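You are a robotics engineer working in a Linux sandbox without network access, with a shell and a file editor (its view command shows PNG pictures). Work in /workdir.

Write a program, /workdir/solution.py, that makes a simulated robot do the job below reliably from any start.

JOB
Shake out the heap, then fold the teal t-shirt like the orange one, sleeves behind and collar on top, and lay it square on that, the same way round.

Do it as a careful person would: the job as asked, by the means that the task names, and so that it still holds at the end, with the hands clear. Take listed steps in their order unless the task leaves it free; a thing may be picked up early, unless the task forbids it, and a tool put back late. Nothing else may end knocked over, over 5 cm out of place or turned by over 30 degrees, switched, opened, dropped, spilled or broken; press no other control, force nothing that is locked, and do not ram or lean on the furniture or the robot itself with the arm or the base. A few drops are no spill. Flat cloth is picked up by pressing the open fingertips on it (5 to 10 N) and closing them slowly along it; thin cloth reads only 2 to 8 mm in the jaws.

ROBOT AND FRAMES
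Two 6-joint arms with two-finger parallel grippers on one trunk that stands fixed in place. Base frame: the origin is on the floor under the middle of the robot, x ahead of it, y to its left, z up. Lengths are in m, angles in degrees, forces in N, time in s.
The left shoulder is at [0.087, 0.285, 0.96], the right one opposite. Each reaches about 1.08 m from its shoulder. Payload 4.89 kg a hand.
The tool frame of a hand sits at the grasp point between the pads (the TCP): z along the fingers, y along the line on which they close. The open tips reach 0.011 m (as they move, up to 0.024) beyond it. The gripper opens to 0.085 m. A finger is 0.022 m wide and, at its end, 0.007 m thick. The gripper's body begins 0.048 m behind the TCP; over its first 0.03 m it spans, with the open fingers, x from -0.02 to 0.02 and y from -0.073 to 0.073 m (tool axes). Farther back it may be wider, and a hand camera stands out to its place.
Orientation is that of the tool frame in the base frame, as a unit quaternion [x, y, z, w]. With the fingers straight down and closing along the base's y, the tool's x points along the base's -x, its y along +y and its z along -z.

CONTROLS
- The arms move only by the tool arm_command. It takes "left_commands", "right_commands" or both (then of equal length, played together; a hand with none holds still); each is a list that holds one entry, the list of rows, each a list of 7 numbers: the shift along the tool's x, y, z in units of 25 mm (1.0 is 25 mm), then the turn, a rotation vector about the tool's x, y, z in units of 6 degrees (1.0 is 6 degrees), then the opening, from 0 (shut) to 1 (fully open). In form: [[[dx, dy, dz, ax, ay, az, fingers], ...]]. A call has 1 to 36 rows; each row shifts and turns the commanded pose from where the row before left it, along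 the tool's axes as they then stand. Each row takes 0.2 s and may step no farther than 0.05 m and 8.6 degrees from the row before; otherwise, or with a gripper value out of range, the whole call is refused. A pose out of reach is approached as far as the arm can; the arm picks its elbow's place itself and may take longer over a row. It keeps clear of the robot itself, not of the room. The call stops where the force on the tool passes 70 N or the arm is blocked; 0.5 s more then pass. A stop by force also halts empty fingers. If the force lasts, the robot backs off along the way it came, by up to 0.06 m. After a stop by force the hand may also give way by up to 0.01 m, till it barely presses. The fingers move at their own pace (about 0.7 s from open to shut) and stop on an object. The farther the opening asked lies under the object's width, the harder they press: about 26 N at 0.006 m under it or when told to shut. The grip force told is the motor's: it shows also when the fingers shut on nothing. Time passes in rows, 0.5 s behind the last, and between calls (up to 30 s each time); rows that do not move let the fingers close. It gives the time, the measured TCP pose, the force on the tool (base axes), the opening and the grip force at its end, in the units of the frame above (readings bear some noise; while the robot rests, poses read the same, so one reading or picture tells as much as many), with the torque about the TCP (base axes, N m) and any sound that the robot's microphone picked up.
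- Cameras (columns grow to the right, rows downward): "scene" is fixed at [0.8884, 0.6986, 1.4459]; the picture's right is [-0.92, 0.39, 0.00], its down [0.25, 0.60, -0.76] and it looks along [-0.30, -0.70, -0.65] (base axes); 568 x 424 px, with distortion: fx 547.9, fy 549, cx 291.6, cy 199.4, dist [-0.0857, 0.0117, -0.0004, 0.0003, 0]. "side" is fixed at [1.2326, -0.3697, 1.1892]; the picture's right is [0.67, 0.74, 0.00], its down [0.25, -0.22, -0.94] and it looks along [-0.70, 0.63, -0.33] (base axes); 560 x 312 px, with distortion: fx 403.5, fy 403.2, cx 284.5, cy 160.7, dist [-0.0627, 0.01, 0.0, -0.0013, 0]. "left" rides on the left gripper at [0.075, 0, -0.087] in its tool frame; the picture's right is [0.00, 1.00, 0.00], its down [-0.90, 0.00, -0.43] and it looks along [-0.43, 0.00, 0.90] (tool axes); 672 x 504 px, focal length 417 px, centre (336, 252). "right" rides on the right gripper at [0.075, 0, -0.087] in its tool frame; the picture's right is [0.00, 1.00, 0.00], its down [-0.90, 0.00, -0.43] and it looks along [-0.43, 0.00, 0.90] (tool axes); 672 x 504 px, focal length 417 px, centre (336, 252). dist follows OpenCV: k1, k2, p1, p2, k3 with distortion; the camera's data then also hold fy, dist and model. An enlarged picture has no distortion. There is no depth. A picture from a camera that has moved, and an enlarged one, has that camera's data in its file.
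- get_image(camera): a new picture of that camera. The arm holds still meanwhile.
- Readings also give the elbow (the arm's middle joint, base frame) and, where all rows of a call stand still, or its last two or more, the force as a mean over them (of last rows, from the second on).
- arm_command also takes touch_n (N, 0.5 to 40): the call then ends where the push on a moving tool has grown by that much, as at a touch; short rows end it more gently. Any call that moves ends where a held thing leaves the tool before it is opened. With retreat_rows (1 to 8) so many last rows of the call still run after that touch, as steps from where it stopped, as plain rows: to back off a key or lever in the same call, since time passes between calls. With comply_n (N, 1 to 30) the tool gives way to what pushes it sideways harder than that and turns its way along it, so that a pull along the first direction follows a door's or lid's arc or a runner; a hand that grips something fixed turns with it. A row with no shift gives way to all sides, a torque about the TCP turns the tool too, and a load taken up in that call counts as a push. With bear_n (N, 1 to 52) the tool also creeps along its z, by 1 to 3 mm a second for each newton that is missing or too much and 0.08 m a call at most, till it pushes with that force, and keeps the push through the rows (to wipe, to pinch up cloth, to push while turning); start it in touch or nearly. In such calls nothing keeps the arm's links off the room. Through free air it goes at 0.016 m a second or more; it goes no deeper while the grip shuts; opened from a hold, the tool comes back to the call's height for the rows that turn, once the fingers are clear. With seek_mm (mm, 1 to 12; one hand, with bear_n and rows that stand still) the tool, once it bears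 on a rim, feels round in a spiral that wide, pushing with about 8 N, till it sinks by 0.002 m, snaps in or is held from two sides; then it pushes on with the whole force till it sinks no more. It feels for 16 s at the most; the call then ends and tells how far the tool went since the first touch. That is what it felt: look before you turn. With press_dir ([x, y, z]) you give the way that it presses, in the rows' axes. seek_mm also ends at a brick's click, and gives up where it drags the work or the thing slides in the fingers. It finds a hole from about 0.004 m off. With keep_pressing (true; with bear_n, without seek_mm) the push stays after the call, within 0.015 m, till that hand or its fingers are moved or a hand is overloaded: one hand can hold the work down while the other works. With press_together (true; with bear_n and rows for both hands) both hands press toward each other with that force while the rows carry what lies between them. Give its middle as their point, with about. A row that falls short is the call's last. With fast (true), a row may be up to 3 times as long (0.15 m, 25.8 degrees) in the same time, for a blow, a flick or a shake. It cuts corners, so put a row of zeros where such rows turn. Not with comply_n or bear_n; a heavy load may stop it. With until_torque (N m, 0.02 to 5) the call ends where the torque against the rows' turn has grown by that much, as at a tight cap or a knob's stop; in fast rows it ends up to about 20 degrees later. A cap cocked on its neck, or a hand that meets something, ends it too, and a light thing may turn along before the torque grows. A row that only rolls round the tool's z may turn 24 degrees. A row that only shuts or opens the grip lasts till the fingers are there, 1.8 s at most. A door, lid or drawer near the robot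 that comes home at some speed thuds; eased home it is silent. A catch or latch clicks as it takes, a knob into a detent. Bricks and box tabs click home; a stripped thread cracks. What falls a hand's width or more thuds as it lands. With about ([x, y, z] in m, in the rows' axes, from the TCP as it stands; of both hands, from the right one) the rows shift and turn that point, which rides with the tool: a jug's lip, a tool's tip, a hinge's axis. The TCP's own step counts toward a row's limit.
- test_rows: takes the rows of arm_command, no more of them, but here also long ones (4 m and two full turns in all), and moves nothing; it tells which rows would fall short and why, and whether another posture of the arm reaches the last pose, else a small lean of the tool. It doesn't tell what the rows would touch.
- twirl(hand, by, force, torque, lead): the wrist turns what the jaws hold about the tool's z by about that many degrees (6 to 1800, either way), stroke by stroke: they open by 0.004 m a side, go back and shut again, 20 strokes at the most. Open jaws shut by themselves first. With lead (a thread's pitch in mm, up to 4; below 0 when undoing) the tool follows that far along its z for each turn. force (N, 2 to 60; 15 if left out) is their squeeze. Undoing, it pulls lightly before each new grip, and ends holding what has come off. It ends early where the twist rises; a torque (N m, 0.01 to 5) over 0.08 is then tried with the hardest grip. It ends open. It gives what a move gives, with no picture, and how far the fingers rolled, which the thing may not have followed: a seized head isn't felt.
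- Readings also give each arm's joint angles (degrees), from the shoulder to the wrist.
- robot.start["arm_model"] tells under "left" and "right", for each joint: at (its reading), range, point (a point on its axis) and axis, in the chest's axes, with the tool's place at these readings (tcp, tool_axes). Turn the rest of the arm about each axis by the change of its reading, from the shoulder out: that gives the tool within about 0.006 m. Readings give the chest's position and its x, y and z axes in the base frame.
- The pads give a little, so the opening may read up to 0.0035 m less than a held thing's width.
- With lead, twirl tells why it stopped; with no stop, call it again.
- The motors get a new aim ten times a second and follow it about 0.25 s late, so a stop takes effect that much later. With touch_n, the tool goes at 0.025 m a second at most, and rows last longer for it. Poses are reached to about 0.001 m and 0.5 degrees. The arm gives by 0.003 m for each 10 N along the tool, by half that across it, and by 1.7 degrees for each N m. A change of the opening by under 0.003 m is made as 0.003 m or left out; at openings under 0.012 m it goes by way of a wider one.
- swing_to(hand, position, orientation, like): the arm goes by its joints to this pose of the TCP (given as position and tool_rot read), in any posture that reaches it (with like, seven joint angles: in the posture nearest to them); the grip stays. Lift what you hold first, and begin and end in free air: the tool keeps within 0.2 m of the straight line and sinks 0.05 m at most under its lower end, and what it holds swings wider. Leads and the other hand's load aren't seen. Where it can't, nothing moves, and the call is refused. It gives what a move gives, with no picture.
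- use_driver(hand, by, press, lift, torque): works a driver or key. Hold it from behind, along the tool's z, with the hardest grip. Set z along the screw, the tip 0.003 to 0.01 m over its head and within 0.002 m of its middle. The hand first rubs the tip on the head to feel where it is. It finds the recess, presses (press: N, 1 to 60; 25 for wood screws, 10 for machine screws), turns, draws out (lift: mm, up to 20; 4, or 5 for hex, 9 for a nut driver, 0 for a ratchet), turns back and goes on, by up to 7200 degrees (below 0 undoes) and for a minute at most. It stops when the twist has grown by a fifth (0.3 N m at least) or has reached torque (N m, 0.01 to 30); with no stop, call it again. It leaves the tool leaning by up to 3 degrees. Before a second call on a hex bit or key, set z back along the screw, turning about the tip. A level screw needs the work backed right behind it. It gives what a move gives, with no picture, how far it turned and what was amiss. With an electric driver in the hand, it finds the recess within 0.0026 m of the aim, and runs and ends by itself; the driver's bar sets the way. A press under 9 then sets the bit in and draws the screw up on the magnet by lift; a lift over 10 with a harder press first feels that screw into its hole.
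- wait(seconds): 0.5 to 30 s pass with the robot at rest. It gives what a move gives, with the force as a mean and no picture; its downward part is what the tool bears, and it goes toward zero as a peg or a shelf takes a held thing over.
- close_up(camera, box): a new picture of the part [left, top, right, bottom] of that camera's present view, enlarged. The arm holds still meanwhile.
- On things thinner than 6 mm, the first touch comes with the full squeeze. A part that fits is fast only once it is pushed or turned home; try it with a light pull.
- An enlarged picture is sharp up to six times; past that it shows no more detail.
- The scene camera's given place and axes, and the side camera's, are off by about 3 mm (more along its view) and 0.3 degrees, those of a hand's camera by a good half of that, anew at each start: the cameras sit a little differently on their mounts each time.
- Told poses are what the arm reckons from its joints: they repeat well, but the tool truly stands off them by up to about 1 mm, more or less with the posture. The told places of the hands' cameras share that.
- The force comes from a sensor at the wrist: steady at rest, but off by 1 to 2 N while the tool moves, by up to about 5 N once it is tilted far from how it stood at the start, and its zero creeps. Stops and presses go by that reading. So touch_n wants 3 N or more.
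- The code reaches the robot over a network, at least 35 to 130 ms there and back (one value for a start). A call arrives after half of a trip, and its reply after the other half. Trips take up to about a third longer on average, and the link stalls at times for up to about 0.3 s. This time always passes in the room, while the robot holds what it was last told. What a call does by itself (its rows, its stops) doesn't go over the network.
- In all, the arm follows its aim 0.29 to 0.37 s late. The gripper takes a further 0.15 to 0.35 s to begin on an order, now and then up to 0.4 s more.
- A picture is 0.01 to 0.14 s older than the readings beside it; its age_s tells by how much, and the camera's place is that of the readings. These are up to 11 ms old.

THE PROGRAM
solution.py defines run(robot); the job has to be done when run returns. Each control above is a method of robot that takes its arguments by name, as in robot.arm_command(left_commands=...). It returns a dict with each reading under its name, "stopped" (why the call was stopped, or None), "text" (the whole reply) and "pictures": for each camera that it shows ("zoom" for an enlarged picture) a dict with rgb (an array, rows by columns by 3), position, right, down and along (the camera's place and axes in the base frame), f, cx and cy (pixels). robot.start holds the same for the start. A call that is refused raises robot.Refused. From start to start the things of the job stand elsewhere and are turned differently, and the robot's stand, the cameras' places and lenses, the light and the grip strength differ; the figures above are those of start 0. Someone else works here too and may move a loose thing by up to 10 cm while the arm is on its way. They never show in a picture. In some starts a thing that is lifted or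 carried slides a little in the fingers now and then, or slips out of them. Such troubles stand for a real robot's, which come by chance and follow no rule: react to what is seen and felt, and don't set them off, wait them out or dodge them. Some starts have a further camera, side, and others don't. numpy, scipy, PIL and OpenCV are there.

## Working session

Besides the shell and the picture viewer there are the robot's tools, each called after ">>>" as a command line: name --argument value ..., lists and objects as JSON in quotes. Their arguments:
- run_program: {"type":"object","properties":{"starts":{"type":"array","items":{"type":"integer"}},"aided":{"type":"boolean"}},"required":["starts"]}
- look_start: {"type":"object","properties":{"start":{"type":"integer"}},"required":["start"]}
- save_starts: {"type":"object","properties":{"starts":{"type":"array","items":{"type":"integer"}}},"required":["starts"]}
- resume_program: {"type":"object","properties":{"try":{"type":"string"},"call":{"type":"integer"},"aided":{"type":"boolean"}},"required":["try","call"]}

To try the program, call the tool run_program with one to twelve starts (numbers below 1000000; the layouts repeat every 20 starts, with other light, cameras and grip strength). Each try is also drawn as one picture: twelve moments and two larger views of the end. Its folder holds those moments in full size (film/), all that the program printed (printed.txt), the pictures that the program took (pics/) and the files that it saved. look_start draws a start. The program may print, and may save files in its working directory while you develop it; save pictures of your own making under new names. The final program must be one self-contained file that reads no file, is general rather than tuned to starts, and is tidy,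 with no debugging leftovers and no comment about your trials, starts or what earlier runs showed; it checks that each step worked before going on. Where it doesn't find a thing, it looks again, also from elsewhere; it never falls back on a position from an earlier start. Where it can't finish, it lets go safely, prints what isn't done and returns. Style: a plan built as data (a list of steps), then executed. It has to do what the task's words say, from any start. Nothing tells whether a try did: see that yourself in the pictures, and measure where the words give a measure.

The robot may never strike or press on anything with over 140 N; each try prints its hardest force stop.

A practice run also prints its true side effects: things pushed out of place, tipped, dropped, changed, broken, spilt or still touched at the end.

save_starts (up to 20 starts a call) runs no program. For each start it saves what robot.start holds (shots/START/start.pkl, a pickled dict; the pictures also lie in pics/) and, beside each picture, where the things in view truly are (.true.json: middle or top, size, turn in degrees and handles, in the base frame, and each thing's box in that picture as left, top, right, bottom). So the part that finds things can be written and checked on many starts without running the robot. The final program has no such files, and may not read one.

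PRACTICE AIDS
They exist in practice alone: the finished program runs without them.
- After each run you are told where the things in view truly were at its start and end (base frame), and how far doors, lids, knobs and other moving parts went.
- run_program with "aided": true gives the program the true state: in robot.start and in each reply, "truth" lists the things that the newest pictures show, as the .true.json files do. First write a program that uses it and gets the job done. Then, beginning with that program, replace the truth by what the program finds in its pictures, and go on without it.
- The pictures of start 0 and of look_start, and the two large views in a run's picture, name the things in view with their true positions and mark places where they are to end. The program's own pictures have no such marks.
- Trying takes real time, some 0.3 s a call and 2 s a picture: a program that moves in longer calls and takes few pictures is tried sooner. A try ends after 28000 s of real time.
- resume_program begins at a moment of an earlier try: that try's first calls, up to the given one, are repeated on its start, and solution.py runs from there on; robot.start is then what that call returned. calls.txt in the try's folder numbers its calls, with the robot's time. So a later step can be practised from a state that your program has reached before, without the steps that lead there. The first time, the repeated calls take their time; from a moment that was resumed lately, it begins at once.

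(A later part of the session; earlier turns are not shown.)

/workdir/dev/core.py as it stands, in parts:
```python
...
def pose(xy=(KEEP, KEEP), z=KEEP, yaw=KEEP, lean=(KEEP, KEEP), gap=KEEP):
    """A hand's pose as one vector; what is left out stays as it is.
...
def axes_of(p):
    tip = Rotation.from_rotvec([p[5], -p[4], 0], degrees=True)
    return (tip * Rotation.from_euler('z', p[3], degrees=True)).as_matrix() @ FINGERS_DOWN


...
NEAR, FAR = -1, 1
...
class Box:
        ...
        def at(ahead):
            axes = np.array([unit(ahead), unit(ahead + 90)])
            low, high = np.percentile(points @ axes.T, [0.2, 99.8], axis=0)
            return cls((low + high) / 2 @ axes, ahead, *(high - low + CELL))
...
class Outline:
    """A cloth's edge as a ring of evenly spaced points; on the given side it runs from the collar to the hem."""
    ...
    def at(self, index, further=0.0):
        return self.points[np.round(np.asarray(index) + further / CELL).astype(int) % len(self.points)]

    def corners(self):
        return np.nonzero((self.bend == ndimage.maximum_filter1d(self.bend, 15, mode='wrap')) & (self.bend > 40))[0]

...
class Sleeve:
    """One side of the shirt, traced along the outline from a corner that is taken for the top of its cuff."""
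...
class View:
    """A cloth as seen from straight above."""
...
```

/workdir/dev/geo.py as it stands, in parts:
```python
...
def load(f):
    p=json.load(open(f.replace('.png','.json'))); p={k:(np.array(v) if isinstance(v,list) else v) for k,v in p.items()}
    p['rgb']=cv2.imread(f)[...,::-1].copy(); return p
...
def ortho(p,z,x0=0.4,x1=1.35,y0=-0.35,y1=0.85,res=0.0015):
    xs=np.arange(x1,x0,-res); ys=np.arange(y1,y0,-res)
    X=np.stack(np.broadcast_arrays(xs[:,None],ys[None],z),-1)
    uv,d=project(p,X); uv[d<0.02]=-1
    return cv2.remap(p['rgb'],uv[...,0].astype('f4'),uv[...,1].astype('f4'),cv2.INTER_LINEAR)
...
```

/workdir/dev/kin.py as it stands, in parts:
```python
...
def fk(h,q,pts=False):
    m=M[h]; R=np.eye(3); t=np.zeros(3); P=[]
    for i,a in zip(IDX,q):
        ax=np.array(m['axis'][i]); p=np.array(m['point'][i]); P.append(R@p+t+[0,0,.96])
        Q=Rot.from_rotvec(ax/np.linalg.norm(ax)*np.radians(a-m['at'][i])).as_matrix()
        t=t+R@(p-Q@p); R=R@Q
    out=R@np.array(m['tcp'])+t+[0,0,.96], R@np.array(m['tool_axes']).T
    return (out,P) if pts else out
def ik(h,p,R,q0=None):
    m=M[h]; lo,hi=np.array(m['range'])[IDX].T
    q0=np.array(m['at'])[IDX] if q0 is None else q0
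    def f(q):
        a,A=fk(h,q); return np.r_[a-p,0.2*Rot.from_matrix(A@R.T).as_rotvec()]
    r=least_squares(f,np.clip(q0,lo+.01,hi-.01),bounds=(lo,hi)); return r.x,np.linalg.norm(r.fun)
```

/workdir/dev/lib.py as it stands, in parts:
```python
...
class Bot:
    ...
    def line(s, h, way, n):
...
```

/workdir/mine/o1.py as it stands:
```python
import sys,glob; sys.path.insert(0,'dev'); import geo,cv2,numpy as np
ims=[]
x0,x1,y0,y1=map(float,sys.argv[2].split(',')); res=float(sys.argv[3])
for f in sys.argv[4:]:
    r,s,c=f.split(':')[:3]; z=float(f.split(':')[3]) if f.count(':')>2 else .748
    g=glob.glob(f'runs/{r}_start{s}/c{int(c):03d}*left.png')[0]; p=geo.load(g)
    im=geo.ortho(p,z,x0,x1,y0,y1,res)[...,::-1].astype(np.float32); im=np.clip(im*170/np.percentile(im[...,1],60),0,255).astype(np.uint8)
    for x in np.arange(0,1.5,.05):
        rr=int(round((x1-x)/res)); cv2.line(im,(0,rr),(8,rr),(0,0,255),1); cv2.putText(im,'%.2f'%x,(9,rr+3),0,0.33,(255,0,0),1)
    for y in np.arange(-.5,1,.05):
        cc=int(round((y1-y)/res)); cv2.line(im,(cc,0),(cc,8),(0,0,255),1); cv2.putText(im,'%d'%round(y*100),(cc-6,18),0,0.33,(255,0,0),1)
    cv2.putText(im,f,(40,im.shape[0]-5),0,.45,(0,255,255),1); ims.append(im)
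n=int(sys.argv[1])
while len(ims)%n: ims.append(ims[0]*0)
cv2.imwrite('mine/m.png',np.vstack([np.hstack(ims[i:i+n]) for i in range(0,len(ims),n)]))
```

View /workdir/mine/m.png

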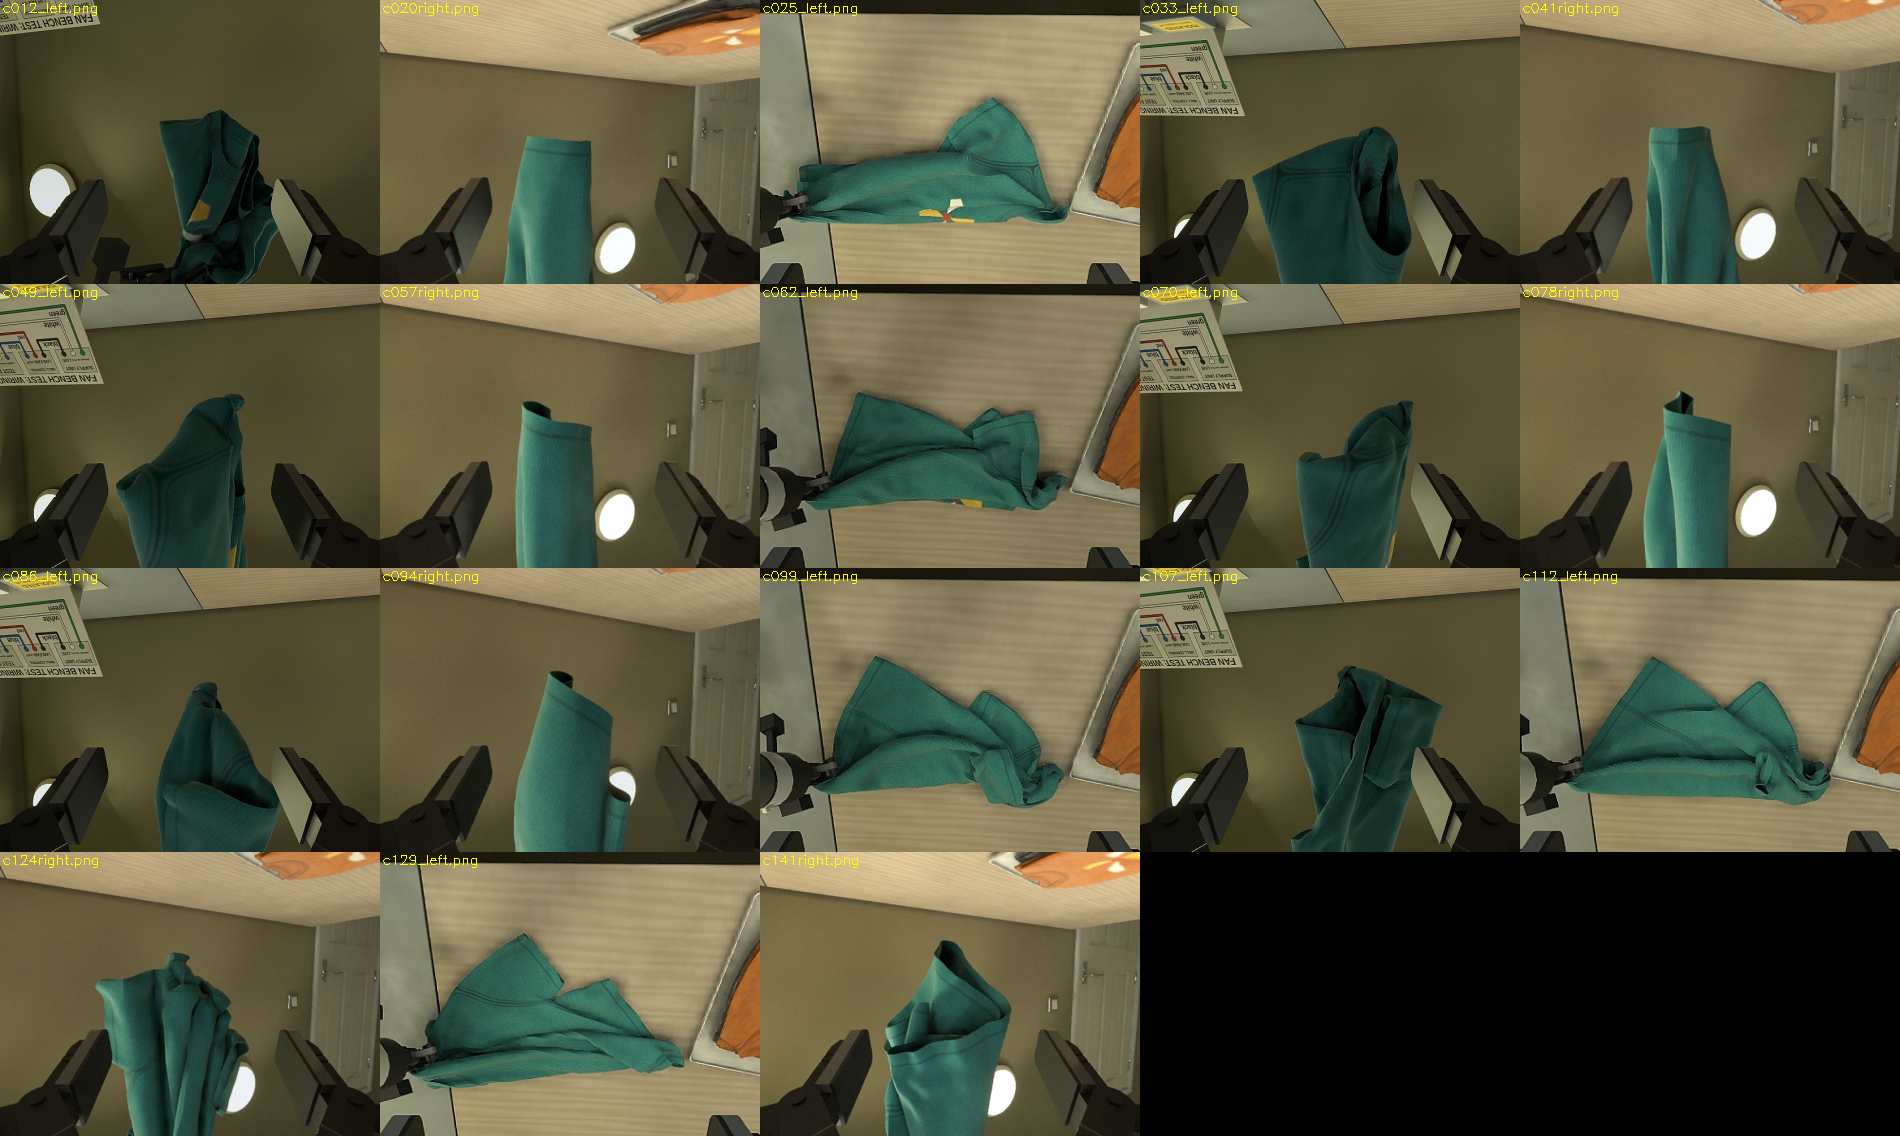

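```bash
cd /workdir; for s in 2 19 11 7 13; do echo == $s; head -1 runs/010_start$s/log.txt; grep -A32 -m1 'fold_far_side' runs/010_start$s/log.txt | grep -v '^    fit' | cut -c1-230 ; done | grep -E '==|path|lie|pinch \||pinch_side.pinch|let_go|span'; python3 mine/o1.py 2 0.54,0.92,-0.16,0.42 0.001 010:2:56 010:2:64 010:19:56 010:19:64 010:11:83 010:11:91 010:7:91 010:13:91
```

```text
== 2
2 {'path': 'M', 'tuck': 0.19, 'taut': 0.006, 'inset': 0.022, 'gap': 0.042, 'carry': 'sled', 'slope': 20, 'depth': 0.03}
54 121.3/1777 fold_far_side.let_go | L 890,320,832 o29.9 F0,0,0 | R 876,-116,830 o29.9 F-1,0,0 
    lie [0.758 0.36 ] -88.6 [[-0.196, 0.1], [-0.196, 0.096], [-0.197, 0.092], [-0.195, 0.089], [-0.197, 0.087]] [[0.004, 0.478], [0.012, 0.484], [0.016, 0.486]]
57 126.0/1789 pinch_side.pinch | L 649,319,766 o41.6 F0,0,1 | R 675,-102,766 o42.8 F0,0,0 
58 130.5/1850 pinch_side.pinch | L 650,316,767 o3.7 F0,2,7 | R 675,-99,766 o3.2 F1,-1,6 
62 137.3/1947 fold_near_side.let_go | L 634,324,854 o30.4 F-2,0,0 | R 660,-105,853 o30.4 F3,-1,-3 
    lie [0.753 0.36 ] -87.6 [[-0.104, 0.096], [-0.096, 0.093], [-0.094, 0.09], [-0.096, 0.086], [-0.092, 0.085]] [[0.005, 0.481], [0.008, 0.48], [0.019, 0.482]]
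65 142.8/1960 fold_in_half.pinch | L 687,112,771 o42.3 F-2,0,1 | R 833,117,772 o41.6 F1,0,0 
66 152.5/2141 fold_in_half.pinch | L 693,112,769 o8.0 F-4,0,7 | R 832,117,768 o8.5 F2,-1,7 
72 164.4/2322 fold_in_half.let_go | L 602,201,854 o29.7 F-2,1,1 | R 603,40,855 o29.9 F3,-1,-4 
== 19
19 {'path': 'M', 'tuck': 0.21, 'taut': 0.006, 'inset': 0.022, 'gap': 0.042, 'carry': 'sled', 'slope': 55, 'depth': 0.03}
54 124.2/1847 fold_far_side.let_go | L 890,316,832 o30.2 F1,0,-1 | R 876,-87,830 o29.9 F-1,1,0 
    lie [0.747 0.351] -90.9 [[-0.176, 0.116], [-0.191, 0.113], [-0.171, 0.111], [-0.182, 0.106], [-0.163, 0.106]] [[0.012, 0.448], [0.009, 0.451], [0.01, 0.448]]
57 130.7/1870 pinch_side.pinch | L 633,301,768 o42.1 F0,1,0 | R 645,-78,767 o42.1 F0,0,1 
58 135.6/1944 pinch_side.pinch | L 634,298,766 o3.6 F-1,2,7 | R 646,-75,767 o4.0 F-1,-2,8 
62 142.8/2041 fold_near_side.let_go | L 620,303,852 o30.2 F-2,0,-1 | R 631,-82,854 o29.9 F-1,0,0 
    lie [0.756 0.355] -90.2 [[-0.112, 0.106], [-0.102, 0.1], [-0.095, 0.099], [-0.099, 0.095], [-0.099, 0.095]] [[0.013, 0.459], [0.007, 0.463], [0.014, 0.444]]
65 148.4/2053 fold_in_half.pinch | L 677,109,772 o42.5 F-2,-1,0 | R 831,110,774 o42.1 F-1,0,-1 
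66 157.9/2159 fold_in_half.pinch | L 685,109,767 o8.3 F-3,0,6 | R 830,111,767 o6.5 F1,0,6 
72 169.8/2306 fold_in_half.let_go | L 603,205,854 o29.5 F-3,0,-1 | R 604,37,854 o29.9 F-1,-1,-1 
== 11
11 {'path': 'M', 'tuck': 0.21, 'taut': 0.01, 'inset': 0.022, 'gap': 0.05, 'carry': 'sled', 'slope': 20, 'depth': 0.02}
81 181.7/2540 fold_far_side.let_go | L 890,320,832 o30.4 F0,1,1 | R 875,-116,830 o30.4 F0,1,0 
    lie [0.751 0.366] -89.5 [[-0.179, 0.111], [-0.184, 0.108], [-0.181, 0.104], [-0.181, 0.099], [-0.182, 0.098]] [[0.007, 0.475], [0.012, 0.48], [0.012, 0.49]]
84 188.3/2560 pinch_side.pinch | L 638,319,767 o42.4 F0,1,0 | R 658,-94,767 o41.6 F0,0,0 
85 193.2/2627 pinch_side.pinch | L 639,317,766 o3.6 F0,2,7 | R 658,-92,766 o4.1 F-1,-2,8 
89 200.9/2725 fold_near_side.let_go | L 624,328,853 o30.4 F0,1,-1 | R 644,-101,852 o29.5 F0,0,2 
    lie [0.755 0.368] -89.9 [[-0.105, 0.111], [-0.098, 0.107], [-0.096, 0.104], [-0.096, 0.102], [-0.094, 0.098]] [[0.006, 0.486], [0.012, 0.484], [0.014, 0.49]]
92 206.6/2737 fold_in_half.pinch | L 679,121,770 o50.0 F-2,1,0 | R 837,122,772 o50.0 F0,0,1 
93 220.5/2979 fold_in_half.pinch | L 684,121,770 o6.4 F-2,-1,7 | R 836,123,768 o6.0 F2,0,7 
== 7
7 {'path': 'M', 'tuck': 0.21, 'taut': 0.01, 'inset': 0.028, 'gap': 0.05, 'carry': 'sled', 'slope': 70, 'depth': 0.03}
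89 192.0/2790 fold_far_side.let_go | L 890,320,832 o29.6 F0,0,-1 | R 874,-112,830 o29.6 F0,0,0 
    lie [0.749 0.357] -89.9 [[-0.185, 0.109], [-0.191, 0.103], [-0.185, 0.103], [-0.186, 0.096], [-0.186, 0.096]] [[0.009, 0.481], [0.011, 0.481], [0.011, 0.487]]
92 196.8/2800 pinch_side.pinch | L 638,313,767 o42.0 F1,0,0 | R 654,-108,766 o41.6 F0,0,1 
93 206.6/2939 pinch_side.pinch | L 638,310,767 o3.6 F0,2,7 | R 654,-105,767 o8.8 F0,-2,8 
97 213.6/3014 fold_near_side.let_go | L 623,320,853 o29.6 F0,1,-2 | R 639,-115,853 o30.4 F0,-1,0 
== 13
13 {'path': 'M', 'tuck': 0.19, 'taut': 0.01, 'inset': 0.028, 'gap': 0.042, 'carry': 'sled', 'slope': 35, 'depth': 0.02}
89 196.4/2650 fold_far_side.let_go | L 889,320,832 o30.4 F-1,0,2 | R 875,-114,830 o30.0 F0,0,-1 stops so far: 1, the hardest at 70 N
    lie [0.75 0.36] -91.2 [[-0.181, 0.111], [-0.183, 0.107], [-0.179, 0.105], [-0.179, 0.099], [-0.179, 0.097]] [[0.013, 0.476], [0.01, 0.476], [0.01, 0.478]]
92 201.0/2662 pinch_side.pinch | L 637,314,766 o42.4 F-1,0,1 | R 644,-95,766 o41.6 F-1,0,-1 stops so far: 1, the hardest at 70 N
93 206.0/2723 pinch_side.pinch | L 637,311,765 o3.6 F0,3,8 | R 644,-93,767 o3.2 F-1,-2,6 stops so far: 1, the hardest at 70 N
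97 213.1/2812 fold_near_side.let_go | L 622,321,852 o30.4 F0,2,-2 | R 630,-104,853 o30.4 F-1,0,0 stops so far: 1, the hardest at 70 N
```

View /workdir/mine/m.png

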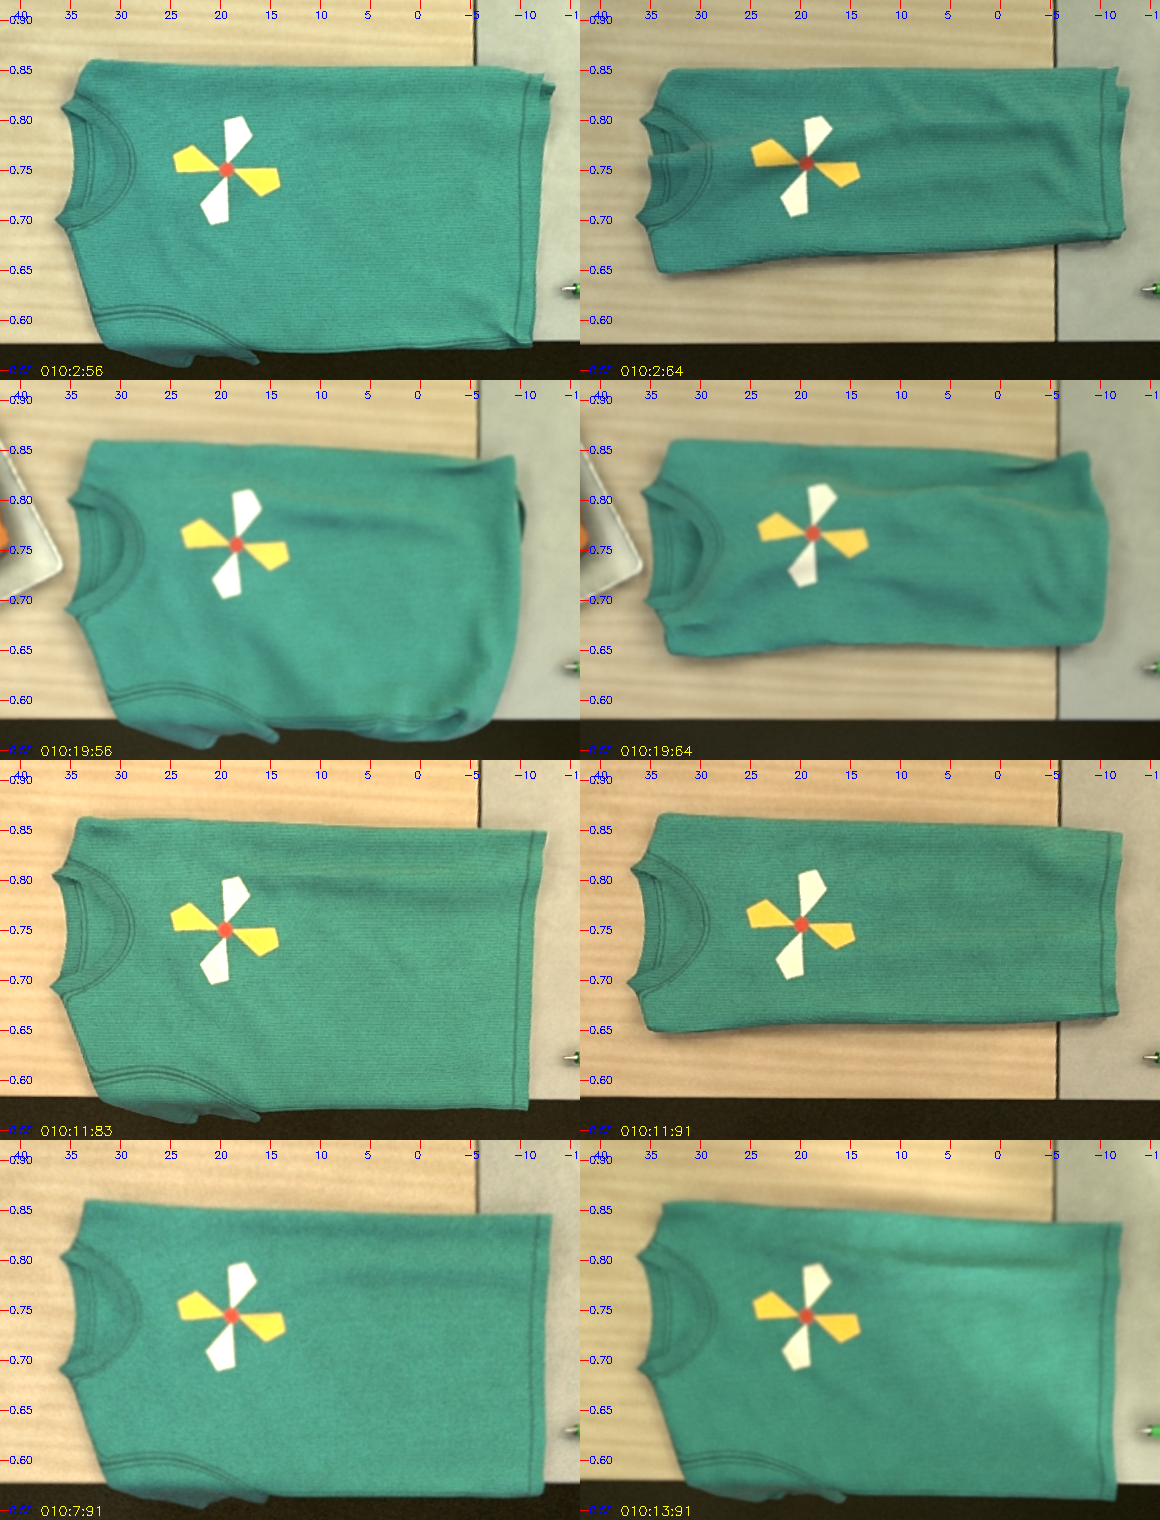

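```bash
cd /workdir; cat dev/kin.py; cat > mine/c1.py <<'E'
import sys,os; sys.path.insert(0,'/workdir/dev'); os.makedirs('/tmp/t',exist_ok=True); os.chdir('/tmp/t')
import kin,numpy as np,pickle
G={}; exec(open('/workdir/dev/core.py').read(),G); pose,axes_of=G['pose'],G['axes_of']
def links(h,p,q0):
    R=axes_of(p); q,e=kin.ik(h,p[:3],R,np.array(q0,float)); P=kin.fk(h,q,True)[1]
    return q,e,P
def show(n,pl,pr,ql,qr):
    a=links('left',pl,ql); b=links('right',pr,qr)
    print(n,a[0].round(),round(a[1],4),b[0].round(),round(b[1],4)); print(np.round(a[2],3).tolist()); print(np.round(b[2],3).tolist())
show('blocked4',pose((.776,.297),.812,-90,(-42,0),.06),pose((.645,.295),.787,90,(45,0),.06),[-4,74,22,62,90,-92],[55,70,52,153,124,-47])
show('ok hem',pose((.79,.32),.78,0,(0,-30),.06),pose((.635,.32),.78,0,(35,0),.06),[-5,49,73,112,91,-3],[50,75,31,123,108,45])
E
python3 mine/c1.py; grep -h 'scoop.come_down\|fold_hem_up\|fold_over.carry' runs/011_start4/log.txt runs/011_start2/log.txt runs/011_start11/log.txt| cut -c1-140; grep -h '^    fit' runs/011_start*/log.txt | awk '{print $NF}' | sort -n | uniq -c | tail -30 | tr '\n' ' '
```

```text
import numpy as np, pickle
from scipy.spatial.transform import Rotation as Rot
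from scipy.optimize import least_squares
M = pickle.load(open('/workdir/shots/0/start.pkl','rb'))['arm_model']
IDX=[0,1,3,4,5,6]
def fk(h,q,pts=False):
    m=M[h]; R=np.eye(3); t=np.zeros(3); P=[]
    for i,a in zip(IDX,q):
        ax=np.array(m['axis'][i]); p=np.array(m['point'][i]); P.append(R@p+t+[0,0,.96])
        Q=Rot.from_rotvec(ax/np.linalg.norm(ax)*np.radians(a-m['at'][i])).as_matrix()
        t=t+R@(p-Q@p); R=R@Q
    out=R@np.array(m['tcp'])+t+[0,0,.96], R@np.array(m['tool_axes']).T
    return (out,P) if pts else out
def ik(h,p,R,q0=None):
    m=M[h]; lo,hi=np.array(m['range'])[IDX].T
    q0=np.array(m['at'])[IDX] if q0 is None else q0
    def f(q):
        a,A=fk(h,q); return np.r_[a-p,0.2*Rot.from_matrix(A@R.T).as_rotvec()]
    r=least_squares(f,np.clip(q0,lo+.01,hi-.01),bounds=(lo,hi)); return r.x,np.linalg.norm(r.fun)
blocked4 [ -1.  75.  17.  50.  90. -91.] 0.0 [ 51.  69.  53. 154. 123. -49.] 0.0
[[0.06, 0.42, 0.96], [0.062, 0.282, 0.96], [0.47, 0.418, 1.071], [0.862, 0.423, 1.059], [0.864, 0.296, 1.059], [0.871, 0.297, 0.917]]
[[0.06, -0.42, 0.96], [-0.047, -0.332, 0.96], [0.307, -0.108, 1.111], [0.518, 0.149, 0.905], [0.42, 0.23, 0.905], [0.545, 0.295, 0.887]]
ok hem [-12.  47.  81. 122.  61. -14.] 0.0 [ 51.  71.  44. 139. 116.  45.] 0.0
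[[0.06, 0.42, 0.96], [0.089, 0.285, 0.96], [0.368, 0.479, 1.247], [0.666, 0.544, 1.002], [0.693, 0.42, 1.002], [0.79, 0.391, 0.903]]
[[0.06, -0.42, 0.96], [-0.046, -0.332, 0.96], [0.31, -0.106, 1.101], [0.536, 0.169, 0.938], [0.438, 0.249, 0.938], [0.554, 0.32, 0.896]]
56 146.7/1864 fold_over.carry | L 703,236,777 o3.7 F0,0,3 | R 758,-92,770 o3.7 F1,-1,3 
62 163.5/2040 fold_hem_up.pinch | L 765,-100,770 o6.3 F-2,0,7 | R 641,-91,770 o7.0 F-2,0,7 
63 167.5/2094 fold_over.carry | L 773,313,785 o3.7 F0,-1,1 | R 641,313,779 o6.7 F-1,-1,2 
64 169.6/2120 fold_hem_up.let_go | L 773,333,867 o29.6 F0,-1,0 | R 618,313,859 o29.6 F-1,1,0 
67 174.6/2128 scoop.come_down | L 782,274,943 o63.6 F2,0,0 | R 600,229,878 o64.4 F0,0,0 
56 131.0/1863 fold_over.carry | L 686,241,778 o3.7 F0,0,2 | R 754,-98,770 o3.2 F1,0,4 
62 142.5/1971 fold_hem_up.pinch | L 761,-100,768 o3.7 F-2,0,8 | R 648,-104,769 o3.2 F0,0,8 
63 146.6/2030 fold_over.carry | L 752,315,783 o3.2 F0,0,3 | R 634,311,777 o3.2 F3,-2,0 
64 148.7/2056 fold_hem_up.let_go | L 753,334,867 o30.4 F0,0,3 | R 612,311,855 o30.4 F2,-1,-3 
67 153.6/2066 scoop.come_down | L 764,272,949 o63.7 F0,1,1 | R 585,218,878 o63.7 F2,-1,-2 
56 134.4/1886 fold_over.carry | L 714,241,775 o3.2 F0,1,1 | R 757,-93,770 o2.8 F0,0,1 
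62 155.6/2131 fold_hem_up.pinch | L 790,-94,768 o7.1 F-2,1,7 | R 652,-88,768 o6.4 F-1,-1,7 
63 159.8/2197 fold_over.carry | L 782,322,787 o6.9 F1,1,1 | R 641,320,779 o6.4 F0,-1,3 
64 162.0/2225 fold_hem_up.let_go | L 782,341,870 o29.5 F1,1,1 | R 618,319,859 o30.4 F0,0,2 
67 166.4/2239 scoop.come_down | L 791,282,945 o63.6 F1,0,1 | R 597,232,879 o63.6 F0,0,2 
     55 0       4 1       4 2       1 10       1 15       1 126       1 136       1 137       1 144       1 364       1 373       1 496       1 689       2 792       1 809       2 818       1 822       1 829       1 832       1 836       2 837       2 854       2 859       2 864       1 873       2 885       1 915       2 924       1 963 
```

```bash
cd /workdir; cat > mine/f4.py <<'E'
import sys,os,glob; sys.path.insert(0,'/workdir/dev')
import geo,numpy as np,cv2
G={'note':lambda *a:None}; exec(open('/workdir/dev/core.py').read(),G); globals().update({k:v for k,v in G.items() if k[0]!='_'})
ims=[]
for f in sys.argv[1:]:
    r,s,c=f.split(':'); p=geo.load(glob.glob(f'runs/{r}_start{s}/c{int(c):03d}*left.png')[0]); v=View(p,teal_pixels,.744)
    x0,x1,y0,y1,res=.54,1.02,-.18,.48,.0016
    im=geo.ortho(p,.744,x0,x1,y0,y1,res)[...,::-1].copy(); px=lambda q:(int((y1-q[1])/res),int((x1-q[0])/res))
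    S=[Sleeve(o,c) for o in [Outline(v.cloth,sd) for sd in (NEAR,FAR)] for c in o.corners()]
    S.sort(key=lambda s:s.misfit)
    for k,s in enumerate(S[:3]):
        q=px(s.outline.at(s.cuff)); cv2.circle(im,q,4,[(0,0,255),(0,255,255),(255,255,255)][k],-1); cv2.line(im,q,px(s.outline.at(s.cuff_low)),[(0,0,255),(0,255,255),(255,255,255)][k],1)
        cv2.putText(im,'%.0f'%s.misfit,(q[0]+5,q[1]+12*k),0,.45,[(0,0,255),(0,255,255),(255,255,255)][k],1)
    cv2.putText(im,f,(2,12),0,.45,(255,0,0),1); ims.append(im)
while len(ims)%4: ims.append(ims[0]*0)
cv2.imwrite('mine/m.png',np.vstack([np.hstack(ims[i:i+4]) for i in range(0,len(ims),4)]))
E
python3 mine/f4.py 011:0:25 011:0:62 011:0:99 011:0:112 011:0:129 011:1:41 011:14:25 011:6:25 010:5:30 010:11:30 010:1:90 010:5:70 010:5:105 010:6:49 010:1:114 010:13:72
```

```text
(no output)
```

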